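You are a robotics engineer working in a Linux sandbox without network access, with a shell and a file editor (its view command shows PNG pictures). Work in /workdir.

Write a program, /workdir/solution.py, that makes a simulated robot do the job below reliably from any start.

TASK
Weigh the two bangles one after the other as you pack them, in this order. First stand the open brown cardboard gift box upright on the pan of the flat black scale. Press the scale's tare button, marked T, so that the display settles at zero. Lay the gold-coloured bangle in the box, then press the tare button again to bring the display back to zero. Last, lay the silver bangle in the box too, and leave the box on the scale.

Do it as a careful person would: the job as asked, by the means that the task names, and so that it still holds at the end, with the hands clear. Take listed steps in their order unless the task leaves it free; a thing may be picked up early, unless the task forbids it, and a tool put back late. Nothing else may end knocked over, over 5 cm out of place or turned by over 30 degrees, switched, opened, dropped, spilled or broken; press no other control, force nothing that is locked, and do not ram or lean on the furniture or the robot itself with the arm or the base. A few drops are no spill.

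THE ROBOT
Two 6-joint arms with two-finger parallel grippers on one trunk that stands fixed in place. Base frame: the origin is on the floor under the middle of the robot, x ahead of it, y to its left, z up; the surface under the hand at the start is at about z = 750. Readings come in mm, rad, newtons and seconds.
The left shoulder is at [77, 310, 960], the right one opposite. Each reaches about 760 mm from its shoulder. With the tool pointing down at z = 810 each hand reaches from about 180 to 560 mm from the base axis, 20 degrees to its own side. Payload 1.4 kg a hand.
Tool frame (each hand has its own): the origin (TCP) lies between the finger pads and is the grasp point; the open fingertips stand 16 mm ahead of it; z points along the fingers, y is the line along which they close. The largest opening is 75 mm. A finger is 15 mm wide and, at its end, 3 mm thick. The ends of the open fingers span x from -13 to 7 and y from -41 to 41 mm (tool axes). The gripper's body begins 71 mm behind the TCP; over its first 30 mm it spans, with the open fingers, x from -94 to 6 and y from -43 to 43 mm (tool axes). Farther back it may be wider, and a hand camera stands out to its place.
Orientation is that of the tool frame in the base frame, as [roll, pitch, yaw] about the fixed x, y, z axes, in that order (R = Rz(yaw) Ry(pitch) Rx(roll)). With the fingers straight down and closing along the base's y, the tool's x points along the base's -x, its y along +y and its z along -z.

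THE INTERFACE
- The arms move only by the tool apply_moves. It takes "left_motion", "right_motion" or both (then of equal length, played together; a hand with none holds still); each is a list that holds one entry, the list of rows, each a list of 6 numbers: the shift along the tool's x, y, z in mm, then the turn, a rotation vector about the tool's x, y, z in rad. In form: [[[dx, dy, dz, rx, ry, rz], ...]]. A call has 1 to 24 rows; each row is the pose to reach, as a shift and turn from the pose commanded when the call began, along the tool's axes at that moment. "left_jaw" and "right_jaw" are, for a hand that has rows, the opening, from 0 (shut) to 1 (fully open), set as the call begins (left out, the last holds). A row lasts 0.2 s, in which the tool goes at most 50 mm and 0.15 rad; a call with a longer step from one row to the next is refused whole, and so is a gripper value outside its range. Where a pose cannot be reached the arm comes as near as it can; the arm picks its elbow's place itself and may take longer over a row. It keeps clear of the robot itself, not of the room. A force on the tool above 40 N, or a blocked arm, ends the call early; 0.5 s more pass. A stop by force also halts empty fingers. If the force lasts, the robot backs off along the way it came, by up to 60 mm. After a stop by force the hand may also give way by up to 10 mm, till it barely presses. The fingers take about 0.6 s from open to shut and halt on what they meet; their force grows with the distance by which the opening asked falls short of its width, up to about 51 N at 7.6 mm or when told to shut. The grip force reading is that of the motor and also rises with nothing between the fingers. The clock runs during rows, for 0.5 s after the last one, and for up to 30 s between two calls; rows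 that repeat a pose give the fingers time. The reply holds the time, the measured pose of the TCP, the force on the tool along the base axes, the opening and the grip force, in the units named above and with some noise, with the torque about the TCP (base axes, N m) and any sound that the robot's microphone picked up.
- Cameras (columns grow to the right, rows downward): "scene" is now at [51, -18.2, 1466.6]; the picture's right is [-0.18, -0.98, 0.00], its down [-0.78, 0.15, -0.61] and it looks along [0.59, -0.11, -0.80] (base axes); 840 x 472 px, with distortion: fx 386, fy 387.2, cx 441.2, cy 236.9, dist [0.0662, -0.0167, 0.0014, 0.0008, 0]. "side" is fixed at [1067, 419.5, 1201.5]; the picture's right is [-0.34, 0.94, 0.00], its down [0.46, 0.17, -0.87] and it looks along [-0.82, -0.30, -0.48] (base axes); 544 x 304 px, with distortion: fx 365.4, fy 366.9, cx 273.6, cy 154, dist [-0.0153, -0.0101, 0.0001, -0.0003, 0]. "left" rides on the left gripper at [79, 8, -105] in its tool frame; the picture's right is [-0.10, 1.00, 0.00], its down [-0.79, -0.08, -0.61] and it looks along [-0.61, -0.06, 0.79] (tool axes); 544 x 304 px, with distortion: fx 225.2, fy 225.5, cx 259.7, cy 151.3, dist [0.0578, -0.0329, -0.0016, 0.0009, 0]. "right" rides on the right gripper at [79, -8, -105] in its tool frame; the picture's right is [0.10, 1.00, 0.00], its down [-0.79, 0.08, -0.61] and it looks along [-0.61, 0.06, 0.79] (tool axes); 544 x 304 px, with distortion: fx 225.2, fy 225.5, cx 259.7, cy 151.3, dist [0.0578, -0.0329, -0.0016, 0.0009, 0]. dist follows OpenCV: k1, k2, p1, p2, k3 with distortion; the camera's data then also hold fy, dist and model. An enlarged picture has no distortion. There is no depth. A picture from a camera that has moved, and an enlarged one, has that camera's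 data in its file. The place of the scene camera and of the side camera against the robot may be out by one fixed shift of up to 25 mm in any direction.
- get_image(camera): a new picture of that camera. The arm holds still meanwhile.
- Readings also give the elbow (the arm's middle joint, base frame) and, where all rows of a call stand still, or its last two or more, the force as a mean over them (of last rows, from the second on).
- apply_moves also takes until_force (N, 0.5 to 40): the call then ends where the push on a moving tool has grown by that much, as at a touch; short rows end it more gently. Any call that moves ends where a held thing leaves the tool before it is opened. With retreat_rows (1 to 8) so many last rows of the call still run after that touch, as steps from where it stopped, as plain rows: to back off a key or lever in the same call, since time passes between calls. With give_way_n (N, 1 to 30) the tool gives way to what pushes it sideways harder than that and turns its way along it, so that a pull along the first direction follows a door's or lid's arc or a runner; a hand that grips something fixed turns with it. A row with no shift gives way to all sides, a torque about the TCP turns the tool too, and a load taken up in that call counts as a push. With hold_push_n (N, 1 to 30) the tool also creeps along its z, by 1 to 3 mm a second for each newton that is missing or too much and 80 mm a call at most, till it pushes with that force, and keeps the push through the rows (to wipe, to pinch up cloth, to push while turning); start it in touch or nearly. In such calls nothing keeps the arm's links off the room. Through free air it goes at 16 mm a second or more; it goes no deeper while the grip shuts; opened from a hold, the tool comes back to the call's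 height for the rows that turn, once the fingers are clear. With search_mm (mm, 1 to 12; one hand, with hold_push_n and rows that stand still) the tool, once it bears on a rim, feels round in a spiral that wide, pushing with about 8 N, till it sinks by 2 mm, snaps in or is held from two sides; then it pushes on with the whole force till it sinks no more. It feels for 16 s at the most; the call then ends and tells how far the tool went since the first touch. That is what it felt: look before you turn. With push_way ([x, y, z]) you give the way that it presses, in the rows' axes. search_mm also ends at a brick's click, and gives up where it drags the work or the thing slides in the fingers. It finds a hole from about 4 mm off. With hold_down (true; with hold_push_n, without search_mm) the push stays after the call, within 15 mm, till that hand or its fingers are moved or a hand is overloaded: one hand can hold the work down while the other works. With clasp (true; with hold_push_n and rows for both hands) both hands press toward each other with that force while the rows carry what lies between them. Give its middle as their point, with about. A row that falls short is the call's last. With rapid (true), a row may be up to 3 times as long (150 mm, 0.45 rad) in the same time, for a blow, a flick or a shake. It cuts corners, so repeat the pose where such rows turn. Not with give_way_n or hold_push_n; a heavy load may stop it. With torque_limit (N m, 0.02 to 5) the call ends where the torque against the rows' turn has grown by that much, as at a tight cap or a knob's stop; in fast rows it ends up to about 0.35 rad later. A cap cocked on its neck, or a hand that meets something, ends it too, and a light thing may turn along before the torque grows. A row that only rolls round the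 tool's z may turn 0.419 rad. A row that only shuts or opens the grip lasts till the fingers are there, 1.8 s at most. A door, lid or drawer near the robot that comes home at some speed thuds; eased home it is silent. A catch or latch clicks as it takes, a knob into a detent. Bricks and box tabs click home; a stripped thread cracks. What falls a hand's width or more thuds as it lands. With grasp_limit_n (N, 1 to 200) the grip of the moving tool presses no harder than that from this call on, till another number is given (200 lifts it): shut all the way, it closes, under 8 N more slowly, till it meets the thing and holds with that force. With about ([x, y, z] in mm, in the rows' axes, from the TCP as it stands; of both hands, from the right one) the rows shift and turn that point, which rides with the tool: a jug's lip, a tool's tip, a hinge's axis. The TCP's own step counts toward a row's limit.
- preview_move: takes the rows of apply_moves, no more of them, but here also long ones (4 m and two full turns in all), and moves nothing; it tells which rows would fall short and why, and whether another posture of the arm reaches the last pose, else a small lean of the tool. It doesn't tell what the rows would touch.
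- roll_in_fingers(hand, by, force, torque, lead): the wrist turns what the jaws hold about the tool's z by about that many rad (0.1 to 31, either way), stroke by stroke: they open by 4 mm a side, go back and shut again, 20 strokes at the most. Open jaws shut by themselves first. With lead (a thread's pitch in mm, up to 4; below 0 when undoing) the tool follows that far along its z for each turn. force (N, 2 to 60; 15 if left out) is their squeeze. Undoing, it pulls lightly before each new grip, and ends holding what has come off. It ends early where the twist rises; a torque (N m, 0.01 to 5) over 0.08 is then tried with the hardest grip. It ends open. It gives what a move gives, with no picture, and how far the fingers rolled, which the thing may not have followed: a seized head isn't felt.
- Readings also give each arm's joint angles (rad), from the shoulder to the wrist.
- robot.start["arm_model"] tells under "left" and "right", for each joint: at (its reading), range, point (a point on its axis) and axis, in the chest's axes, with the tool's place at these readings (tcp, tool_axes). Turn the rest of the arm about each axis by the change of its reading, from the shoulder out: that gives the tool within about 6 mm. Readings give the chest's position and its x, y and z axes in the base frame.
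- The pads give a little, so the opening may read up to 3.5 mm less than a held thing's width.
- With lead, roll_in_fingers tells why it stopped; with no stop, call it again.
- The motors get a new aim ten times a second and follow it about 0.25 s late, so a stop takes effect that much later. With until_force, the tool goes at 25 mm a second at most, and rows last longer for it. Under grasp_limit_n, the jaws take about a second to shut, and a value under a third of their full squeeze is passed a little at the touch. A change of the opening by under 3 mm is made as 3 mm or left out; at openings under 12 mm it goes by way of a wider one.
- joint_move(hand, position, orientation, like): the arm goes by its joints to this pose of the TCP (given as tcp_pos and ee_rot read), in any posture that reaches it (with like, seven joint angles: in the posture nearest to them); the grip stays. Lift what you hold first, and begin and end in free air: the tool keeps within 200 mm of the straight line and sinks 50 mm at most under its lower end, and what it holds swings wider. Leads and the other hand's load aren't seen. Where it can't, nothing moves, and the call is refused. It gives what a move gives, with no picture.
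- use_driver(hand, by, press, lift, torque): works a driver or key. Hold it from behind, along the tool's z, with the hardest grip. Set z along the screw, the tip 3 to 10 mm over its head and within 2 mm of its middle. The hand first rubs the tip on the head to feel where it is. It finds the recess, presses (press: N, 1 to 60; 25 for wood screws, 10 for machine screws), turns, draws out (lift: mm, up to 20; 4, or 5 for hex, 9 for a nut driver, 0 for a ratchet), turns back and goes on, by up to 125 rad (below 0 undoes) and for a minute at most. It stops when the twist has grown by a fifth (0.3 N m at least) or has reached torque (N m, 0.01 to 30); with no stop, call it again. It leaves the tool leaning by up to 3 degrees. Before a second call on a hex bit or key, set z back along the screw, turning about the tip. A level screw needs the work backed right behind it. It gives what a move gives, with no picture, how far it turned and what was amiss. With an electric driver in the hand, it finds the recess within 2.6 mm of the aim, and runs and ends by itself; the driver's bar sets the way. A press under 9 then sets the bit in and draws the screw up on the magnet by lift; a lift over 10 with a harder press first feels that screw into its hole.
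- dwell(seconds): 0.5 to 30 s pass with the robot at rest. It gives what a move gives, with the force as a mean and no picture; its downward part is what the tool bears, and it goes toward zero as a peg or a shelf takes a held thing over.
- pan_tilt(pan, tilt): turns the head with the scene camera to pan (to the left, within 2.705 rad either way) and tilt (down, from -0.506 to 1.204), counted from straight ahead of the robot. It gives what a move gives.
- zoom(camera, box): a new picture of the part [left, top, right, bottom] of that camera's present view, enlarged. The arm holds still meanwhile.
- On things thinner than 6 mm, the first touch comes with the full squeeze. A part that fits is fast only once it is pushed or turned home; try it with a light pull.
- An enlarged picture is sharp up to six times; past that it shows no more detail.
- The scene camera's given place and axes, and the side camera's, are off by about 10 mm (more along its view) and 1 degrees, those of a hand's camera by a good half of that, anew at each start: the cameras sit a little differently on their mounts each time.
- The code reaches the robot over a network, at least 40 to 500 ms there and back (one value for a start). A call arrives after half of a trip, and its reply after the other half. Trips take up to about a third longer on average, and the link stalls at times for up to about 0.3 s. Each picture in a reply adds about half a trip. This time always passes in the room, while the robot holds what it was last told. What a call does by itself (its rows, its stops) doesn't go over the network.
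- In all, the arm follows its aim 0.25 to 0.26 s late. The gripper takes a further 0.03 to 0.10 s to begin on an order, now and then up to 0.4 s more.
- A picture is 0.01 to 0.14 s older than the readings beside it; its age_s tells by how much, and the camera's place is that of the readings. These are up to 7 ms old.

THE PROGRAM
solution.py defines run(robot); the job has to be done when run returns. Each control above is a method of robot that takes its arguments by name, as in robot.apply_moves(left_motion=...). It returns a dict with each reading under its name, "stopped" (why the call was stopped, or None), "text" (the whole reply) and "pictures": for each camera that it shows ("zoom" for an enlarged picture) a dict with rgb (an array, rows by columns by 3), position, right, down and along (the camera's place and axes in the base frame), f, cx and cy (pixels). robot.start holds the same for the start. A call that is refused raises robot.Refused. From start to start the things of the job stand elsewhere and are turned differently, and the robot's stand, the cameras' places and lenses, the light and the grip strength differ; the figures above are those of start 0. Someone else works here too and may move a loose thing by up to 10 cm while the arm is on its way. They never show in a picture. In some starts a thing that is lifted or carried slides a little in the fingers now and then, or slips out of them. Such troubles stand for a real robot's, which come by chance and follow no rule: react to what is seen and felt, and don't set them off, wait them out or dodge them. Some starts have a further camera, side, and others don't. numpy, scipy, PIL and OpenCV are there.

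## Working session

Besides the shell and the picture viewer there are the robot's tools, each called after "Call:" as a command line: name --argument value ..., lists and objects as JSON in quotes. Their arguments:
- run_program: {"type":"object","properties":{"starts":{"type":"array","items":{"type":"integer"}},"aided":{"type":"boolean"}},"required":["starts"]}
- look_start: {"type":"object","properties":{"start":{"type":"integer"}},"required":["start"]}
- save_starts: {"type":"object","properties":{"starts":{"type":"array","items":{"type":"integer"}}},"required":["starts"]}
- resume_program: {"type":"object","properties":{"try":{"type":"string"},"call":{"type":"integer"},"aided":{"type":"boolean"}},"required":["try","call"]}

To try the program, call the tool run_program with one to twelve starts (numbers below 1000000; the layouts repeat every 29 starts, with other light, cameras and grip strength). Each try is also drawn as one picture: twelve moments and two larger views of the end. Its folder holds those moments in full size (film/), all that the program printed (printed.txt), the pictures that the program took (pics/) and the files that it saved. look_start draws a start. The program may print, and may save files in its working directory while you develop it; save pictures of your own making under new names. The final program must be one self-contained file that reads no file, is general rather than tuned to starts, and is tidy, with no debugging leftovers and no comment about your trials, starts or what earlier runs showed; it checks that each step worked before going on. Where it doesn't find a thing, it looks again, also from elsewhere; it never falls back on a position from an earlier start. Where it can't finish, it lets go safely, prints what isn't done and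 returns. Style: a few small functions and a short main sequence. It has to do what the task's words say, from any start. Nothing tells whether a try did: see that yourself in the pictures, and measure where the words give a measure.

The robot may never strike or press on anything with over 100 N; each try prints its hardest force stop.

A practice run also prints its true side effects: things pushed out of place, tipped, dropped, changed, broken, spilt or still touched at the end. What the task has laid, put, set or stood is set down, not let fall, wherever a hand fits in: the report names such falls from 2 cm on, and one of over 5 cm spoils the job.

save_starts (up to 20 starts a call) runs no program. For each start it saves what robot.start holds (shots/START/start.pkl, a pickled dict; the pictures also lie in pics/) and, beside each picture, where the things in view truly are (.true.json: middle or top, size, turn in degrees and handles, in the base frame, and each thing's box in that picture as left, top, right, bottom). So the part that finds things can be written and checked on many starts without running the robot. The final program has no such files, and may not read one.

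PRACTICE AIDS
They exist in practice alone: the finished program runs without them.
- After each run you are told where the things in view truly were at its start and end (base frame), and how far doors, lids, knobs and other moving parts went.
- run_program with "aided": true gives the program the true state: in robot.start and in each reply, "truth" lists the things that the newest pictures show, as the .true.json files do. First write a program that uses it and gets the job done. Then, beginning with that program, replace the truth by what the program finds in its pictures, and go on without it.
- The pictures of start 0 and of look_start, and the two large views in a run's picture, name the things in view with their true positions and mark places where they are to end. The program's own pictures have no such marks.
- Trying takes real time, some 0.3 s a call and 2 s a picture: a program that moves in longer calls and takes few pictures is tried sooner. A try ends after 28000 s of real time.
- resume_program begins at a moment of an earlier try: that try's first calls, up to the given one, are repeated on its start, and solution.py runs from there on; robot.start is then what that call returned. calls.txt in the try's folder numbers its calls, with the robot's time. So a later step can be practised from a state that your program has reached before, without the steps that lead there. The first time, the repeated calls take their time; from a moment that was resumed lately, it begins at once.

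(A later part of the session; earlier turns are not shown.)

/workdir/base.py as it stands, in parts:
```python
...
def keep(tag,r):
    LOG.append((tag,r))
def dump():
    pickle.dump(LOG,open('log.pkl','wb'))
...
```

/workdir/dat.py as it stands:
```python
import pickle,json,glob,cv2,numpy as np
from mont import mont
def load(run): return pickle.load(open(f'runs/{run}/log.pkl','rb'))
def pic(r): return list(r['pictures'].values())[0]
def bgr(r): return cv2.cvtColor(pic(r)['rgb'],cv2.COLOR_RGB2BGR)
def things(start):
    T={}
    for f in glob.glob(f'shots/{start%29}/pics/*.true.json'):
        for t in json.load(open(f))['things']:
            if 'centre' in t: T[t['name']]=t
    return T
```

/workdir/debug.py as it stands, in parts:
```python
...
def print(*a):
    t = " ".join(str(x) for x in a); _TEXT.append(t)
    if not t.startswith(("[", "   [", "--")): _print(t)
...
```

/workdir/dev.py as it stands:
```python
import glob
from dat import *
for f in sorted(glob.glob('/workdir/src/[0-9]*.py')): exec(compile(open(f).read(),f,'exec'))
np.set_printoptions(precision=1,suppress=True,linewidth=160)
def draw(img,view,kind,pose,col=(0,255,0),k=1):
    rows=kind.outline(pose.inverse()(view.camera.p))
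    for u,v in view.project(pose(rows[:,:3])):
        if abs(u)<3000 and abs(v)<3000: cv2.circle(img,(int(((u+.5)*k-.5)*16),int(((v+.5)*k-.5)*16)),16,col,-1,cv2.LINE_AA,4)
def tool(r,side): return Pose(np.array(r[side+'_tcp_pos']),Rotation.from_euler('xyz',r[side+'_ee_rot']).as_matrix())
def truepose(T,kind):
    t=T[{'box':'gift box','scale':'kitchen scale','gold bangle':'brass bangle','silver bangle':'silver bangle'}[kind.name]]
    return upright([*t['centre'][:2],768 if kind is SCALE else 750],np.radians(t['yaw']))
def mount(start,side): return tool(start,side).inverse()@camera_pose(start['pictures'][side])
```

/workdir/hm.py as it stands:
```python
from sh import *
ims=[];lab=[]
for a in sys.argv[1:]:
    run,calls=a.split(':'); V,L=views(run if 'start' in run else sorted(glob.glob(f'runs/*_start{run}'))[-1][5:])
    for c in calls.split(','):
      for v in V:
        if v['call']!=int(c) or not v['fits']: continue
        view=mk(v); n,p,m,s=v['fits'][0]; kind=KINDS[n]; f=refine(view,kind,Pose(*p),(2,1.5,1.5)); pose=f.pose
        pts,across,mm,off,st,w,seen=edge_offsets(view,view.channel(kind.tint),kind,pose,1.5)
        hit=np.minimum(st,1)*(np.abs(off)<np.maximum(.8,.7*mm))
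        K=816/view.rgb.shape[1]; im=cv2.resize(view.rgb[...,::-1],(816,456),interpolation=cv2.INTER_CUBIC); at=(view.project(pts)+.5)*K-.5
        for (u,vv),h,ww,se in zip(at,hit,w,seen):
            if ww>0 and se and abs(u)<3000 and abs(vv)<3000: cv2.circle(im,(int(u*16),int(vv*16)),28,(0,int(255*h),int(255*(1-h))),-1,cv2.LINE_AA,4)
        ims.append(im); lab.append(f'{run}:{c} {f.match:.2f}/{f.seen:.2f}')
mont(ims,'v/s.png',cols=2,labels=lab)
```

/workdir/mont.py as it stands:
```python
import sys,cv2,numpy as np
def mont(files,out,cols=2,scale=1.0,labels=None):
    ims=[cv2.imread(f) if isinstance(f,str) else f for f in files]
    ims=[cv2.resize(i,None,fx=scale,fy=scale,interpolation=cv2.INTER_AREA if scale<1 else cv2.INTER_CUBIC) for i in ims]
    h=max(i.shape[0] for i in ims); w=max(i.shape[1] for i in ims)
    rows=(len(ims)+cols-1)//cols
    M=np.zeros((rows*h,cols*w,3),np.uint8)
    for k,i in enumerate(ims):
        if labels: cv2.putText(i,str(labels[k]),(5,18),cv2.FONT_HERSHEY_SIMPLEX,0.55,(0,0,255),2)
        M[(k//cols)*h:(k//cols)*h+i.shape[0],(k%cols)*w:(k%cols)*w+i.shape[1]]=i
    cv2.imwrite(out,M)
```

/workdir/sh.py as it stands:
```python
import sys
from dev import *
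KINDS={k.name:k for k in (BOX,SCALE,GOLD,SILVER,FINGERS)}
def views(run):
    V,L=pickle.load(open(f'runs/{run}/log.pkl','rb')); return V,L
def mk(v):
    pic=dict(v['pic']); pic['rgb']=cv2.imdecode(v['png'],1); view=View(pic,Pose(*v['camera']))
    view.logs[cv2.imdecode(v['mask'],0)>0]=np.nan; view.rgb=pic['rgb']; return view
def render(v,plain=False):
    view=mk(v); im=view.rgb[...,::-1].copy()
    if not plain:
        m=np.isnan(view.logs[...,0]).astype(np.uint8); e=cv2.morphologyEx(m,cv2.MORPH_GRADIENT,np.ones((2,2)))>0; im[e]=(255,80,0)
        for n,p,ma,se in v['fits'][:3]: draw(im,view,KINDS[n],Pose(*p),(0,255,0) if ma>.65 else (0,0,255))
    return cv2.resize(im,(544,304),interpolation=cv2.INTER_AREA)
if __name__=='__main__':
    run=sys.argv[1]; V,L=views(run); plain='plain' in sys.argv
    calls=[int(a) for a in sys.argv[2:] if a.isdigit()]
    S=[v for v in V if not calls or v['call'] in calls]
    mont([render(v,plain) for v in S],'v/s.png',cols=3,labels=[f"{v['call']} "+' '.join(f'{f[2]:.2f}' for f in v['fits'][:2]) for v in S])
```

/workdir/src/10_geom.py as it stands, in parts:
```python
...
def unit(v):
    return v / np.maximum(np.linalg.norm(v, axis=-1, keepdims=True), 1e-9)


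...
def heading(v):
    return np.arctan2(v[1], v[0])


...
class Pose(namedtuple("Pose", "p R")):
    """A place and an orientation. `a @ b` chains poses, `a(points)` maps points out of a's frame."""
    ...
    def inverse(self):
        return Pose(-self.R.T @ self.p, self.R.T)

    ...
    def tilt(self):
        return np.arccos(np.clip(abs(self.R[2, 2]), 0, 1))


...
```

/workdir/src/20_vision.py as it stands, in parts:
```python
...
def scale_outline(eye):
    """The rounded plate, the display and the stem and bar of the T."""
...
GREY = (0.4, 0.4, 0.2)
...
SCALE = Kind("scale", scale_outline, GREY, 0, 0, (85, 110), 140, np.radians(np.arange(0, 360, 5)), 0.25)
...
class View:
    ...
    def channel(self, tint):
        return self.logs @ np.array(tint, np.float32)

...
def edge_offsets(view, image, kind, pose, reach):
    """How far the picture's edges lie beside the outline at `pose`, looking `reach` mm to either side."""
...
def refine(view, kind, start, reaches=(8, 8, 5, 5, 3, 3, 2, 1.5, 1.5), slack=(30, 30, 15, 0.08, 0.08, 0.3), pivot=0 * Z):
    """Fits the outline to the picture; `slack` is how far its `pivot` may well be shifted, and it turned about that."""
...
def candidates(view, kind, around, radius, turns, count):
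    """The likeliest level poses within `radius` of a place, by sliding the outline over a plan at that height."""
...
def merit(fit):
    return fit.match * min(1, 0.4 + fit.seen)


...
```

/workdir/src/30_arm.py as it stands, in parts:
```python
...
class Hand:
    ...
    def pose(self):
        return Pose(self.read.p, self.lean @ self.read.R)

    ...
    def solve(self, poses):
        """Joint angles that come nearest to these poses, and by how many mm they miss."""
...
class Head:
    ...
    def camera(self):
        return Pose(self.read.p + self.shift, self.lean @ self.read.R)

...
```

View /workdir/v/s.png

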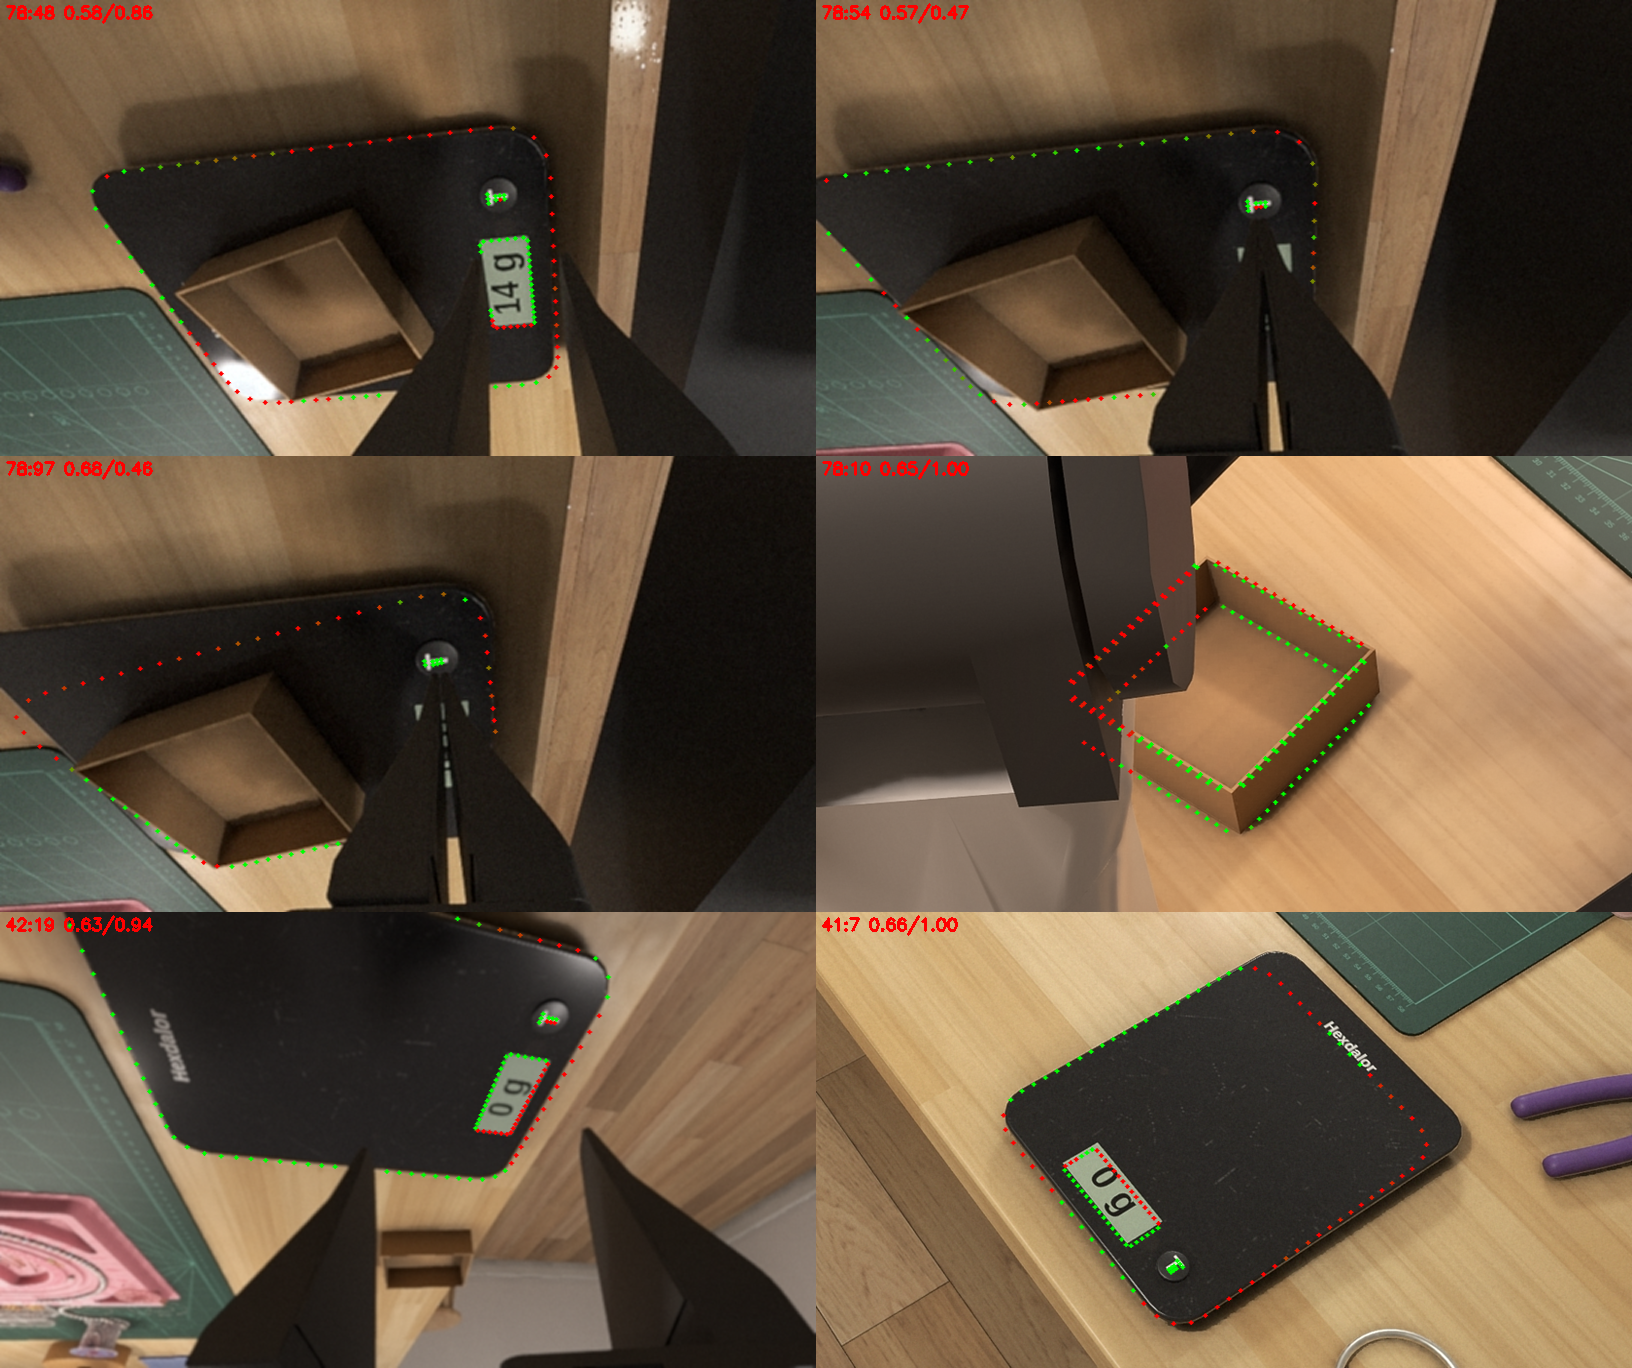

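```bash
cd /workdir && head -30 runs/011_start41/debug.txt; cat > mkscale.py <<'EOF'
import os,sys
from sh import *
S=pickle.load(open('scaleset.pkl','rb')) if os.path.exists('scaleset.pkl') else {}
for run in sorted(os.listdir('runs')):
    if run<'010' or not os.path.exists(f'runs/{run}/log.pkl'): continue
    V,L=views(run); nh=0;nn=0
    for v in V:
        if not v['fits'] or v['fits'][0][0]!='scale' or v['args'][0][0]!='find': continue
        head=v['camera'][0][2]>1200
        nh+=head; nn+=not head
        if (head and nh>2) or nn>14 or (run,v['call']) in S: continue
        view=mk(v); p=Pose(*v['fits'][0][1])
        best=refine(view,SCALE,p)
        if best.match<.85 or best.pose.tilt()>.09:
            yaw=heading(p.R[:,0])
            for z in (745,755,768,780,790):
                for st in candidates(view,SCALE,np.r_[p.p[:2],z],60,yaw+np.radians([-8,-4,0,4,8]),3):
                    f=refine(view,SCALE,st); f=refine(view,SCALE,f.pose)
                    if merit(f)-.5*f.pose.tilt()>merit(best)-.5*best.pose.tilt(): best=f
        S[run,v['call']]=(v,tuple(best.pose),best.match,best.seen,head)
        if best.match<.8 or np.linalg.norm(best.pose.p-p.p)>4: print(run,v['call'],head,f"{v['fits'][0][2]:.2f} -> {best.match:.2f} {best.seen:.2f} tilt {np.degrees(best.pose.tilt()):.1f}",best.pose.p,best.pose.p-p.p,flush=True)
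pickle.dump(S,open('scaleset.pkl','wb')); print(len(S))
EOF
time python3 mkscale.py
```

```text
[1] l n16 to[ 143.2  514.4 1000. ] err[ 1.  -0.9  0.3] ang[-0.  -0.3  0. ] w75.0   
[2] r n16 to[ 143.2 -514.4 1000. ] err[-0.   0.7 -0.2] ang[ 0.2 -0.2  0.1] w75.0   
   [3] refine fingers m1.00 s1.00 p[-1.4  0.8 -1.5] d[-1.4  0.8 -1.5] yaw-0 tilt0.3 cpu0.0
   [4] refine fingers m1.00 s1.00 p[-6.6  4.3 -5.9] d[-6.6  4.3 -5.9] yaw0 tilt0.2 cpu0.0
   [6] refine scale m0.70 s1.00 p[484.5 -27.2 778.4] d[-4.5 -0.2 10.4] yaw-135 tilt0.4 cpu0.0
   [7] find scale m0.65 s1.00 p[497.4 -21.8 749. ] d[-6.6  2.2  1. ] yaw-132 tilt7.4 cpu1.0
   [9] refine box m0.54 s1.00 p[762.9  18.8 750.1] d[ 0.9 -1.2  0.1] yaw35 tilt3.5 cpu0.0
   [10] find box m0.94 s1.00 p[741.3  16.1 771.2] d[-2.7 -3.9  3.2] yaw32 tilt7.6 cpu0.0
   [11] refine gold bangle m0.51 s0.20 p[117.1 336.  749.2] d[-2.9 -6.  -0.8] yaw-0 tilt0.1 cpu0.0
   [12] find gold bangle m0.70 s1.00 p[ 270.3 -285.4  790.9] d[-7.7  8.6 22.9] yaw0 tilt6.9 cpu0.9
   [14] find silver bangle m0.77 s1.00 p[ 364.5 -224.   788.2] d[-9.5  4.  20.2] yaw0 tilt7.4 cpu0.9
   [15] find scale m0.66 s1.00 p[ 520.4 -115.6  760.7] d[ 8.4 -3.2 -7.3] yaw-132 tilt0.4 cpu1.2
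   [16] find box m0.94 s1.00 p[736.6  16.6 776.8] d[-4.8  0.5  5.6] yaw32 tilt7.5 cpu0.0
-- transfer box
[18] l n30 to[485.9 -70.9 858.7] err[-0.   1.1  3.6] ang[-0.2 -0.4  0.2] w75.0   
   [19] find scale m0.34 s0.37 p[496.9 -76.1 764.3] d[-18.3  38.9  -3.7] yaw-133 tilt1.5 cpu1.1
-- take box
[20] l n15 to[644.1  68.8 848.4] err[-1.8  0.4 -6.8] ang[0.2 0.7 0.1] w24.0   
   [21] find box m0.68 s0.86 p[760.4 -43.6 786.9] d[ 23.8 -60.2  10.1] yaw48 tilt1.3 cpu1.6
Setback: it is out of the left arm's reach
[22] l n1 to[642.3  69.2 850. ] err[-1.4  0.8 -3.4] ang[ 0.3  0.9 -0. ] w24.0   
[24] l n29 to[ 143.2  514.4 1000. ] err[ 0.9 -1.7  2.8] ang[ 0.4 -0.4  0.1] w74.8   
   [25] find scale m0.66 s1.00 p[ 514.7 -114.9  768.8] d[-0.6  0.1  0.8] yaw-132 tilt0.2 cpu1.2
   [26] find box m0.94 s1.00 p[738.7  17.5 777.2] d[2.1 1.  0.3] yaw32 tilt7.4 cpu0.0
-- transfer box
[28] l n30 to[495.3 -65.  858.7] err[0.4 0.1 3. ] ang[-0.3 -0.3  0.2] w74.8   
   [29] find scale m0.73 s0.26 p[465.8 -42.6 767.7] d[-51.3  71.3  -0.3] yaw-132 tilt0.8 cpu1.0
-- take box
[30] l n17 to[643.8  72.9 844.9] err[-1.7  1.4 -7. ] ang[0.2 0.8 0. ] w24.2   
   [31] find box m0.58 s0.70 p[713.3  -4.1 775. ] d[-25.3 -21.6  -2.2] yaw49 tilt1.0 cpu1.6Traceback (most recent call last):
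  File "/workdir/mkscale.py", line 8, in <module>
    if not v['fits'] or v['fits'][0][0]!='scale' or v['args'][0][0]!='find': continue
                                                    ~^^^^^^^^
KeyError: 'args'

real	0m0.346s
user	0m0.499s
sys	0m0.051s
```

```bash
cd /workdir && sed -i "s/or v\['args'\]\[0\]\[0\]!='find': continue/or len(v['fits'])>2: continue/" mkscale.py && time python3 mkscale.py
```

```text
010_start40 19 False 0.69 -> 0.63 0.86 tilt 4.6 [469.9 -60.7 773.1] [ 0.1 -0.   0. ]
010_start40 30 False 0.80 -> 0.78 0.71 tilt 2.3 [464.3 -55.4 772.6] [ 0.1 -0.1  0. ]
010_start40 33 False 0.74 -> 0.74 0.73 tilt 0.2 [464.  -56.2 772. ] [-0.  -0.1  0. ]
010_start40 62 False 0.81 -> 0.80 0.81 tilt 0.4 [463.5 -31.2 772.6] [ 0.1 -0.1 -0.1]
010_start40 118 False 0.78 -> 0.77 0.80 tilt 0.2 [464.7 -32.2 772.4] [ 0.2 -0.  -0.2]
010_start49 18 False 0.77 -> 0.71 0.75 tilt 3.4 [316.3 352.7 766. ] [ 0.  -0.1 -0. ]
010_start49 31 False 0.80 -> 0.61 0.50 tilt 1.7 [312.1 358.4 767.3] [ 0.6  1.1 -2.6]
010_start49 34 False 0.75 -> 0.76 0.41 tilt 0.4 [311.7 355.8 770. ] [-0.5 -0.   0.7]
010_start52 145 False 0.66 -> 0.65 0.96 tilt 2.2 [576.2   3.3 773.8] [-0.   0.1 -0.1]
010_start67 48 False 0.80 -> 0.80 0.82 tilt 1.9 [537.  -22.8 779.3] [-0.  -0.1  0. ]
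011_start41 7 True 0.65 -> 0.98 1.00 tilt 0.5 [481.8 -26.7 782.8] [-15.6  -4.8  33.8]
011_start41 15 True 0.66 -> 0.99 1.00 tilt 8.2 [ 501.8 -117.2  798. ] [-18.6  -1.6  37.3]
011_start41 19 False 0.34 -> 0.65 0.26 tilt 1.6 [464.  -42.9 767.1] [-33.   33.2   2.9]
011_start41 29 False 0.73 -> 0.71 0.26 tilt 0.9 [466.4 -42.8 767.6] [ 0.6 -0.2 -0.1]
011_start41 42 False 0.64 -> 0.65 0.75 tilt 0.9 [471.9 -37.7 769.6] [-0.1 -0.1  0.1]
011_start41 72 False 0.71 -> 0.66 0.86 tilt 3.7 [463.4 -40.7 760.7] [  3.7  -0.7 -10.2]
011_start41 74 False 0.74 -> 0.72 0.73 tilt 1.4 [461.8 -40.  774.9] [-0.   0.2  0. ]
011_start41 82 False 0.75 -> 0.66 0.82 tilt 1.1 [464.  -37.1 771.9] [ 2.3  0.7 -3.2]
011_start41 127 False 0.67 -> 0.66 0.85 tilt 2.2 [464.5 -49.4 764.3] [ 0.  -0.1 -0.2]
011_start41 129 False 0.63 -> 0.74 0.83 tilt 6.3 [463.6 -45.7 778.5] [-5.4  1.5 12.8]
011_start41 131 False 0.73 -> 0.73 0.78 tilt 4.6 [460.9 -42.1 773.9] [ 0. -0. -0.]
011_start41 133 False 0.74 -> 0.74 0.74 tilt 0.5 [461.5 -40.7 774.3] [ 0.1  0.  -0.2]
011_start41 141 False 0.76 -> 0.64 0.82 tilt 1.2 [465.4 -38.1 770.2] [ 3.9  0.4 -6.1]
011_start42 19 False 0.63 -> 0.69 0.94 tilt 5.8 [515.1 -19.9 777.3] [-0.  0.  0.]
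011_start42 30 False 0.77 -> 0.77 0.73 tilt 1.4 [507.9 -18.8 775.8] [0.1 0.  0.1]
011_start42 33 False 0.76 -> 0.75 0.71 tilt 1.1 [509.7 -19.7 776.1] [ 0.2  0.1 -0.1]
011_start42 36 False 0.77 -> 0.77 0.69 tilt 0.1 [515.  -17.2 777.4] [ 0. -0.  0.]
011_start42 53 False 0.69 -> 0.69 0.88 tilt 1.6 [502.3 -20.1 774.4] [ 0.1  0.  -0.1]
011_start42 60 False 0.74 -> 0.74 0.62 tilt 1.9 [499.3 -15.9 772. ] [-0.  -0.1  0. ]
011_start42 101 False 0.70 -> 0.80 0.80 tilt 4.0 [495.9 -21.3 783.9] [-4.3 -3.5 11.7]
011_start42 103 False 0.84 -> 0.74 0.49 tilt 0.8 [498.8 -22.1 773.6] [-0.7 -0.6  0.8]
011_start42 110 False 0.72 -> 0.72 0.60 tilt 0.9 [498.3 -19.1 773.3] [-0.  -0.   0.1]
011_start44 7 True 0.72 -> 0.99 1.00 tilt 0.3 [529.9  42.2 796. ] [-9.3 -1.9 14.9]
011_start44 58 False 0.83 -> 0.86 0.63 tilt 0.6 [537.7  29.2 768.2] [-1.1 -2.2  4.4]
011_start46 18 False 0.80 -> 0.80 0.60 tilt 2.2 [535.2  32.7 762.2] [-0.2 -0.   0.2]
011_start47 7 True 0.64 -> 0.99 1.00 tilt 1.1 [546.8  31.2 793.5] [-4.6 -0.9  7.2]
011_start48 19 False 0.69 -> 0.68 0.42 tilt 1.4 [537.2  29.4 762.8] [0.  0.  0.1]
011_start48 61 False 0.79 -> 0.79 0.52 tilt 0.3 [536.   23.8 770.6] [ 0.1 -0.1  0.1]
011_start61 19 False 0.66 -> 0.66 0.41 tilt 4.7 [543.1 -35.6 760.3] [-0.2  0.3  0.1]
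011_start61 54 False 0.77 -> 0.75 0.70 tilt 0.1 [535.6 -34.7 770.2] [-0.1  0.1  0.3]
011_start61 62 False 0.79 -> 0.79 0.81 tilt 1.1 [534.5 -36.6 768.4] [ 0.  0. -0.]
011_start61 71 False 0.62 -> 0.59 0.44 tilt 0.9 [537.7 -34.1 769.3] [-0.1  0.3 -0.1]
011_start61 103 False 0.80 -> 0.79 0.79 tilt 0.4 [533.7 -34.2 771.5] [-0.5  0.   0.5]
011_start61 111 False 0.82 -> 0.80 0.81 tilt 0.5 [535.1 -35.1 770.5] [0.1 0.1 0. ]
011_start61 156 False 0.77 -> 0.76 0.67 tilt 1.1 [534.6 -34.5 772.5] [ 0.  -0.  -0.2]
011_start78 31 False 0.77 -> 0.74 0.44 tilt 0.7 [310.9 356.7 770.8] [-0.2 -0.1  0. ]
011_start78 34 False 0.77 -> 0.77 0.38 tilt 1.0 [310.2 358.8 769.5] [ 0.   0.1 -0.1]
011_start78 48 False 0.60 -> 0.66 0.83 tilt 2.7 [310.1 349.7 781.5] [ 0.1 -5.6  7.9]
011_start78 50 False 0.69 -> 0.69 0.79 tilt 0.7 [311.3 356.1 772. ] [ 0.   0.  -0.1]
011_start78 52 False 0.69 -> 0.61 0.70 tilt 0.2 [309.6 356.8 771.2] [ 0.  -0.1  0.2]
011_start78 54 False 0.64 -> 0.57 0.47 tilt 2.0 [310.7 358.6 769.2] [-0. -0. -0.]
011_start78 56 False 0.69 -> 0.61 0.66 tilt 1.0 [310.3 358.1 769.3] [ 0. -0. -0.]
011_start78 59 False 0.67 -> 0.67 0.72 tilt 0.9 [308.3 356.7 769.3] [-0.1 -0.   0.1]
011_start78 61 False 0.60 -> 0.45 0.73 tilt 2.4 [351.  416.3 733.4] [ 40.9  58.2 -36.4]
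011_start78 63 False 0.65 -> 0.63 0.66 tilt 0.1 [309.9 356.2 771. ] [-0.1 -0.1  0.2]
011_start78 66 False 0.63 -> 0.62 0.50 tilt 7.2 [304.3 372.7 761.5] [ 0.7  5.1 -6.1]
011_start78 68 False 0.67 -> 0.58 0.64 tilt 0.1 [310.1 355.4 770.6] [ 0.1  0.  -0.2]
011_start78 71 False 0.63 -> 0.56 0.47 tilt 2.3 [310.3 359.3 768.4] [-0.4  1.5 -0.5]
011_start81 19 False 0.79 -> 0.78 0.74 tilt 1.2 [567.7  -4.9 761.2] [ 0.  -0.1 -0. ]
011_start92 19 False 0.73 -> 0.74 0.64 tilt 2.7 [575.7 -17.  776.4] [ 0.1 -0.1 -0.1]
217
real	1m47.654s
user	1m45.857s
sys	0m0.452s
```

```bash
cd /workdir && cat > t20.py <<'EOF'
from sh import *
S=pickle.load(open('scaleset.pkl','rb'))
# residuals by element, after a fit with tolerant scatter
R={}
for k,(v,p,m,s,head) in S.items():
    if s<.6 or m<.62 or Pose(*p).tilt()>.12: continue
    view=mk(v); pose=refine(view,SCALE,Pose(*p),(5,5,4,4)).pose
    pts,across,mm,off,st,w,seen=edge_offsets(view,view.channel(GREY),SCALE,pose,4)
    eye=pose.inverse()(view.camera.p); rows=scale_outline(eye)
    for r,o,s_,se in zip(rows,off,st,seen):
        if not se or s_<.8: continue
        n=np.cross(r[3:6],Z); ray=unit(eye-r[:3]); c=n@ray/np.hypot(n@ray,ray[2])
        part='T' if r[6]==2 else 'disp' if r[2]==0 else 'plate'
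        if part=='plate' and np.abs(n).max()<.99: side='corner'
        else: side=('+x' if n[0]>.9 else '-x' if n[0]<-.9 else '+y' if n[1]>.9 else '-y')
        R.setdefault((head,part,side),[]).append((c,o))
for k in sorted(R):
    a=np.array(R[k]); out=[]
    for lo in np.arange(-1,1,.25):
        b=a[(a[:,0]>=lo)&(a[:,0]<lo+.25),1]
        out.append(f'{np.median(b):5.2f}±{np.subtract(*np.percentile(b,[84,16]))/2:3.1f}' if len(b)>15 else '    -    ')
    print(f'{str(k):28s}',*out)
EOF
python3 t20.py; python3 hm.py 40:19 52:145 41:127 42:53 61:71 61:19 plain
```

```text
(np.False_, 'T', '+x')           -         -         -     -0.25±0.1 -0.25±0.5 -0.25±0.4 -0.25±0.1     -    
(np.False_, 'T', '-x')           -     -0.25±0.0 -0.25±0.0 -0.12±0.1 -0.75±0.2     -         -         -    
(np.False_, 'T', '-y')           -         -     -0.25±0.1 -0.25±0.2 -0.12±0.1 -0.25±0.1     -         -    
(np.False_, 'disp', '+x')        -         -         -         -     -0.50±0.4 -0.25±0.2 -0.75±0.4 -0.25±0.4
(np.False_, 'disp', '+y')        -         -     -0.25±0.1 -0.75±0.4 -0.25±0.4 -1.00±0.6 -0.50±0.1 -0.50±0.4
(np.False_, 'disp', '-x')     0.00±0.1 -0.50±0.4  0.00±0.1 -0.50±0.1 -0.62±0.5     -         -         -    
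(np.False_, 'disp', '-y')     0.00±0.2 -0.25±0.4  0.00±0.2  0.00±0.1  0.00±0.1 -0.25±0.1 -0.25±0.1     -    
(np.False_, 'plate', '+x')    0.00±0.1  0.00±0.1 -0.25±0.4 -1.00±0.6 -0.50±0.5 -0.50±0.8 -0.25±1.9     -    
(np.False_, 'plate', '+y')    0.00±0.2  0.00±0.2  0.00±0.2     -         -         -         -         -    
(np.False_, 'plate', '-x')    0.00±0.1  0.00±0.1  0.00±0.4     -         -         -         -         -    
(np.False_, 'plate', '-y')   -1.25±0.4 -2.50±0.6 -1.25±0.5 -1.25±0.4 -1.25±1.5 -1.00±0.4     -         -    
(np.False_, 'plate', 'corner')  0.25±0.8  0.25±0.5 -0.25±0.7 -0.25±0.5 -0.25±0.6 -0.50±0.4     -         -    
(np.True_, 'T', '+x')            -         -         -         -         -      0.00±0.1     -         -    
(np.True_, 'T', '-x')            -         -     -0.25±0.0     -         -         -         -         -    
(np.True_, 'T', '-y')            -         -         -         -         -      0.00±0.1     -         -    
(np.True_, 'disp', '+x')         -         -         -         -         -     -0.25±0.1 -0.25±0.1     -    
(np.True_, 'disp', '+y')         -         -      0.00±0.1  0.00±0.0     -         -         -         -    
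(np.True_, 'disp', '-x')         -         -      0.00±0.0     -         -         -         -         -    
(np.True_, 'disp', '-y')         -         -         -         -      0.00±0.0  0.00±0.0     -         -    
(np.True_, 'plate', '+x')        -         -         -         -     -0.75±0.1 -0.75±0.2     -         -    
(np.True_, 'plate', '+y')        -      0.00±0.1  0.00±0.0     -         -         -         -         -    
(np.True_, 'plate', '-x')        -      0.00±0.1  0.00±0.1     -         -         -         -         -    
(np.True_, 'plate', '-y')        -         -         -         -     -1.25±0.4 -1.00±0.1     -         -    
(np.True_, 'plate', 'corner')     -      0.25±0.2  0.25±0.1  0.00±0.2 -0.25±0.2  0.00±1.3     -         -    Traceback (most recent call last):
  File "/workdir/hm.py", line 4, in <module>
    run,calls=a.split(':'); V,L=views(run if 'start' in run else sorted(glob.glob(f'runs/*_start{run}'))[-1][5:])
    ^^^^^^^^^
ValueError: not enough values to unpack (expected 2, got 1)
```

```bash
cd /workdir && python3 hm.py 40:19 52:145 41:127 42:53 61:71 61:19
```

```text
(no output)
```

View /workdir/v/s.png

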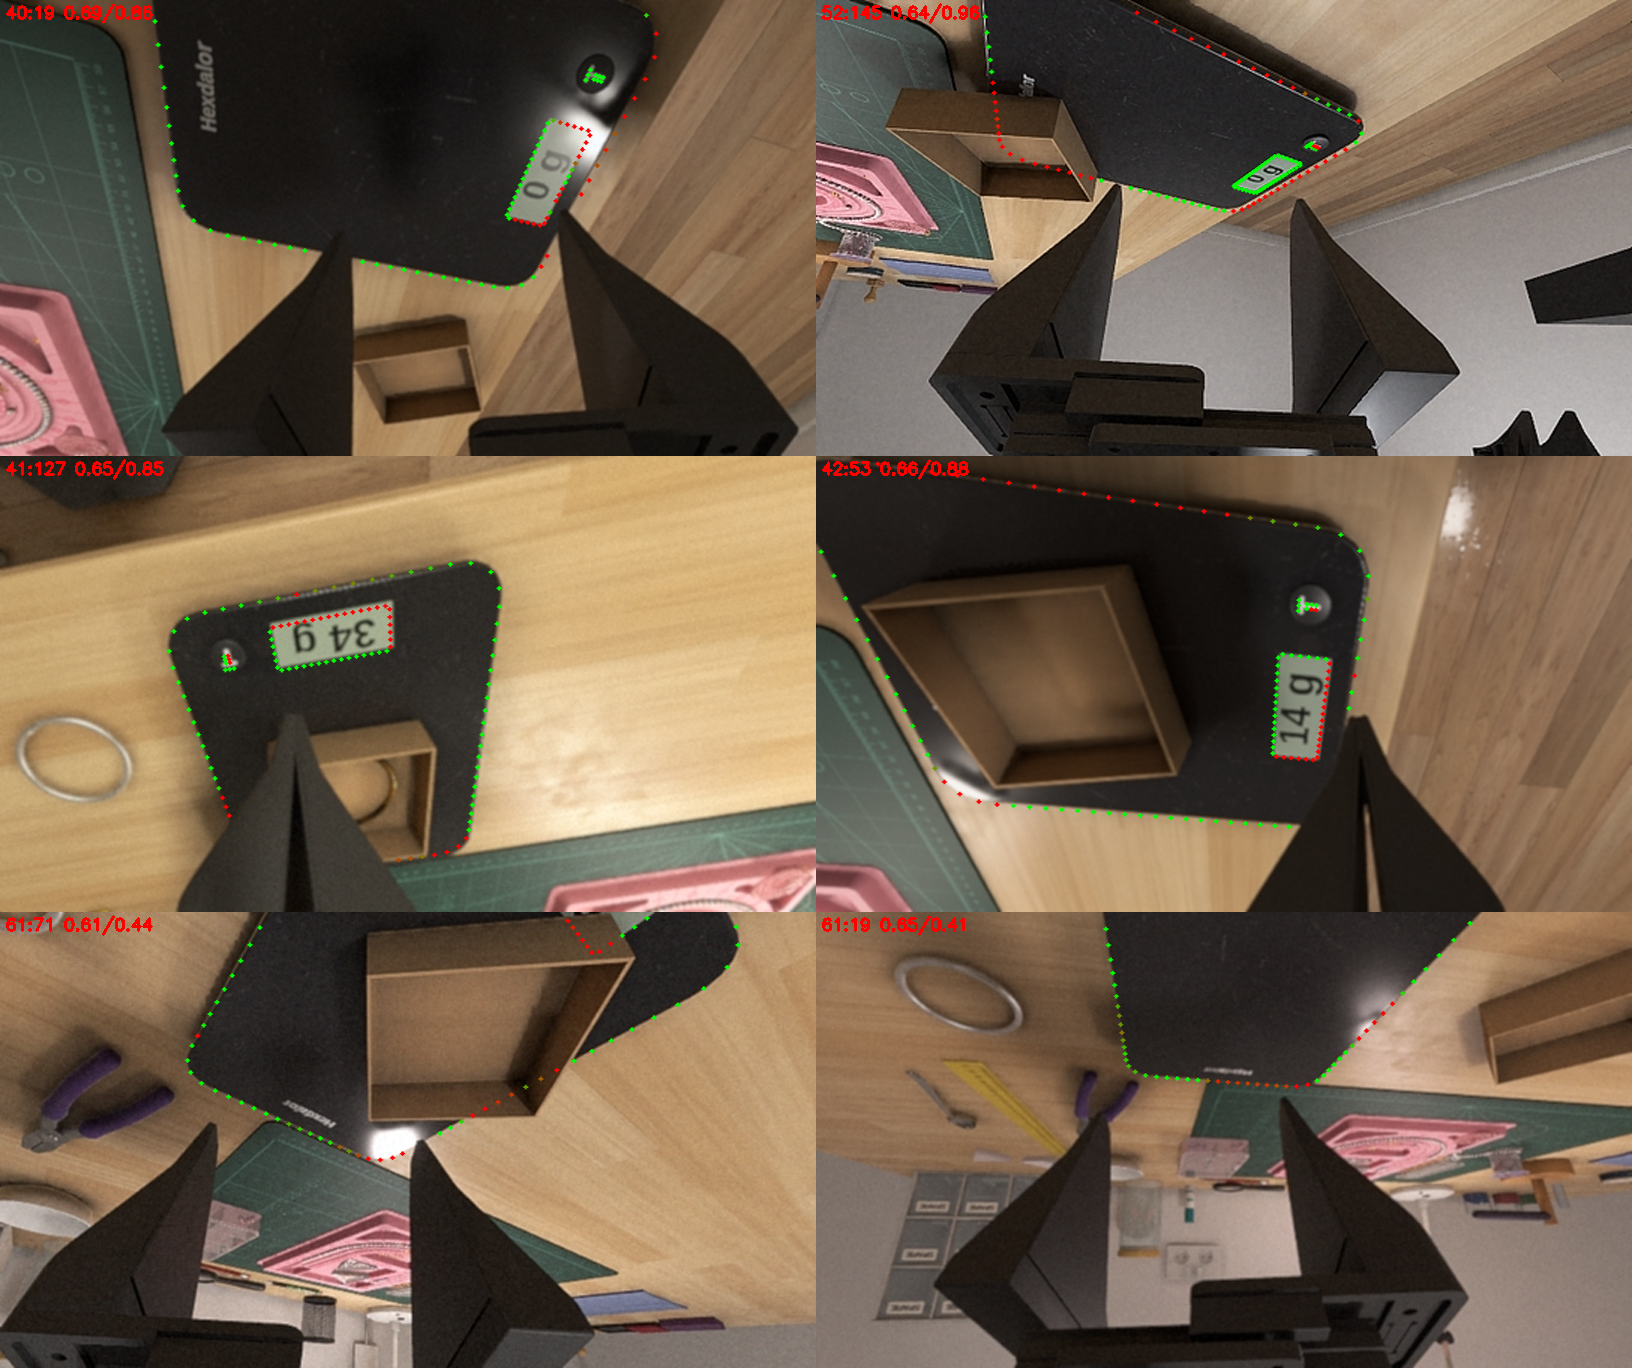

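```bash
cd /workdir && cat > t21.py <<'EOF'
from sh import *
S=pickle.load(open('scaleset.pkl','rb'))
names=['front','back','side','zfar','zface','disp_y','disp_hx','disp_hy','disp_z','Tx','Ty','Tz','Tw','corner','frontz']
D=[]
for k,(v,p,m,s,head) in S.items():
    if s<.55 or m<.62 or Pose(*p).tilt()>.12: continue
    view=mk(v); pose=refine(view,SCALE,Pose(*p),(5,5,4,4)).pose
    pts,across,mm,off,st,w,seen=edge_offsets(view,view.channel(GREY),SCALE,pose,3.5)
    eye=pose.inverse()(view.camera.p); rows=scale_outline(eye)
    rays=view.camera.inverse()(pts)
    normal=np.c_[across,-np.sum(across*rays[:,:2],axis=1)/rays[:,2]]@view.camera.R.T
    A=np.c_[normal,np.cross(pts-pose.p,normal)/100]; nl=normal@pose.R
    B=np.zeros((len(rows),len(names)))
    for i,r in enumerate(rows):
        n=np.cross(r[3:6],Z); d=lambda vec: nl[i]@np.array(vec,float)
        if r[6]==2: B[i,9:12]=nl[i]; B[i,12]=-d(n)
        elif r[2]==0:
            B[i,5]=d(Y); B[i,8]=d(Z); B[i,6 if abs(n[0])>.9 else 7]=-d(n)
        else:
            B[i,0 if r[1]<0 else 1]=d(Y*np.sign(r[1]))*(abs(r[1])>89); B[i,2]=d(X*np.sign(r[0]))*(abs(r[0])>64)
            B[i,4 if r[2]<-2 else 3]=d(Z); B[i,13]=d(n)*(np.abs(n).max()<.99); B[i,14]=d(Z)*(r[1]<-60)
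    ok=seen&(st>.8)
    D.append((A[ok],B[ok],off[ok],np.where(rows[ok,2]<-2,.3,1)*(.4 if head else 1)))
def fit(free):
    th=np.zeros(len(names)); xs=[np.zeros(6) for _ in D]; pr=np.array([1e-2 if n in free else 1e4 for n in names])
    for sc in (1.5,1,.7,.5,.4,.3,.3):
        H=np.diag(pr**2); g=np.zeros(len(names)); keep=[]
        for (A,B,o,w0),x in zip(D,xs):
            w=w0/(1+((o-A@x-B@th)/sc)**2); Aw,Bw,ow=A*w[:,None],B*w[:,None],o*w
            P=np.linalg.solve(Aw.T@Aw+1e-3*np.eye(6),Aw.T); Bp=Bw-Aw@(P@Bw); op=ow-Aw@(P@ow); H+=Bp.T@Bp; g+=Bp.T@op; keep.append((P,Bw,ow))
        th=np.linalg.solve(H,g); xs=[P@(ow-Bw@th) for P,Bw,ow in keep]
    r=np.concatenate([o-A@x-B@th for (A,B,o,w0),x in zip(D,xs)])
    print({n:round(t,2) for n,t in zip(names,th) if n in free},'med',np.median(np.abs(r)).round(3),'p90',np.percentile(np.abs(r),90).round(2),'>.8',(np.abs(r)>.8).mean().round(3))
fit([]); fit([n for n in names if n not in('side','zfar','back','frontz')]); fit([n for n in names if n not in('side','zfar','back')]); fit([n for n in names if n not in('side','zfar','back','frontz','disp_z')])
EOF
python3 t21.py 2>&1 | sed 's/np.float64//g'; python3 -c "
from dat import *
print(things(0)['kitchen scale']); print([k for k in things(0)])"
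```

```text
{} med 0.181 p90 1.12 >.8 0.192
{'front': (0.72), 'zface': (0.47), 'disp_y': (-1.97), 'disp_hx': (0.36), 'disp_hy': (0.35), 'disp_z': (1.14), 'Tx': (0.17), 'Ty': (-1.66), 'Tz': (0.91), 'Tw': (0.34), 'corner': (0.69)} med 0.103 p90 0.42 >.8 0.029
{'front': (0.77), 'zface': (0.47), 'disp_y': (-2.01), 'disp_hx': (0.36), 'disp_hy': (0.36), 'disp_z': (1.07), 'Tx': (0.18), 'Ty': (-1.71), 'Tz': (0.82), 'Tw': (0.34), 'corner': (0.7), 'frontz': (-0.09)} med 0.103 p90 0.42 >.8 0.029
{'front': (1.0), 'zface': (-1.79), 'disp_y': (-2.37), 'disp_hx': (0.57), 'disp_hy': (0.42), 'Tx': (0.48), 'Ty': (-2.04), 'Tz': (-0.47), 'Tw': (0.36), 'corner': (0.84)} med 0.105 p90 0.45 >.8 0.041
{'name': 'kitchen scale', 'centre': [537.0, -42.0, 759.0], 'size': [170.0, 220.0, 18.0], 'yaw': -135.0, 'tilt': 0, 'foot_top_z': [750.0, 768.0], 'box': [-35, 158, 23, 237]}
['gift box', 'kitchen scale tare button', 'brass bangle', 'silver bangle', 'pliers', 'teaspoon', 'kitchen scale', 'ruler']
```

```bash
cd /workdir && python3 -c "
from dev import *
for s in (0,3,20):
    T=things(s); print(T['kitchen scale tare button'], truepose(T,SCALE).inverse()(T['kitchen scale tare button']['centre']))"
```

```text
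{'name': 'kitchen scale tare button', 'centre': [438.0, -21.0, 769.0], 'handles': [[438.0, -21.0, 771.0]], 'moves': 'slides', 'axis': [0.0, 0.0, -1.0], 'now': -0.0, 'shut_open': [0.0, 2.0]} [ 55.2 -84.9   1. ]
{'name': 'kitchen scale tare button', 'centre': [438.0, -21.0, 769.0], 'handles': [[438.0, -21.0, 771.0]], 'moves': 'slides', 'axis': [0.0, 0.0, -1.0], 'now': -0.0, 'shut_open': [0.0, 2.0]} [ 55.2 -84.9   1. ]
{'name': 'kitchen scale tare button', 'centre': [224.0, 295.0, 769.0], 'handles': [[224.0, 295.0, 771.0]], 'moves': 'slides', 'axis': [0.0, 0.0, -1.0], 'now': -0.0, 'shut_open': [0.0, 2.0], 'box': [31, 101, 47, 114]} [ 55. -86.   1.]
```

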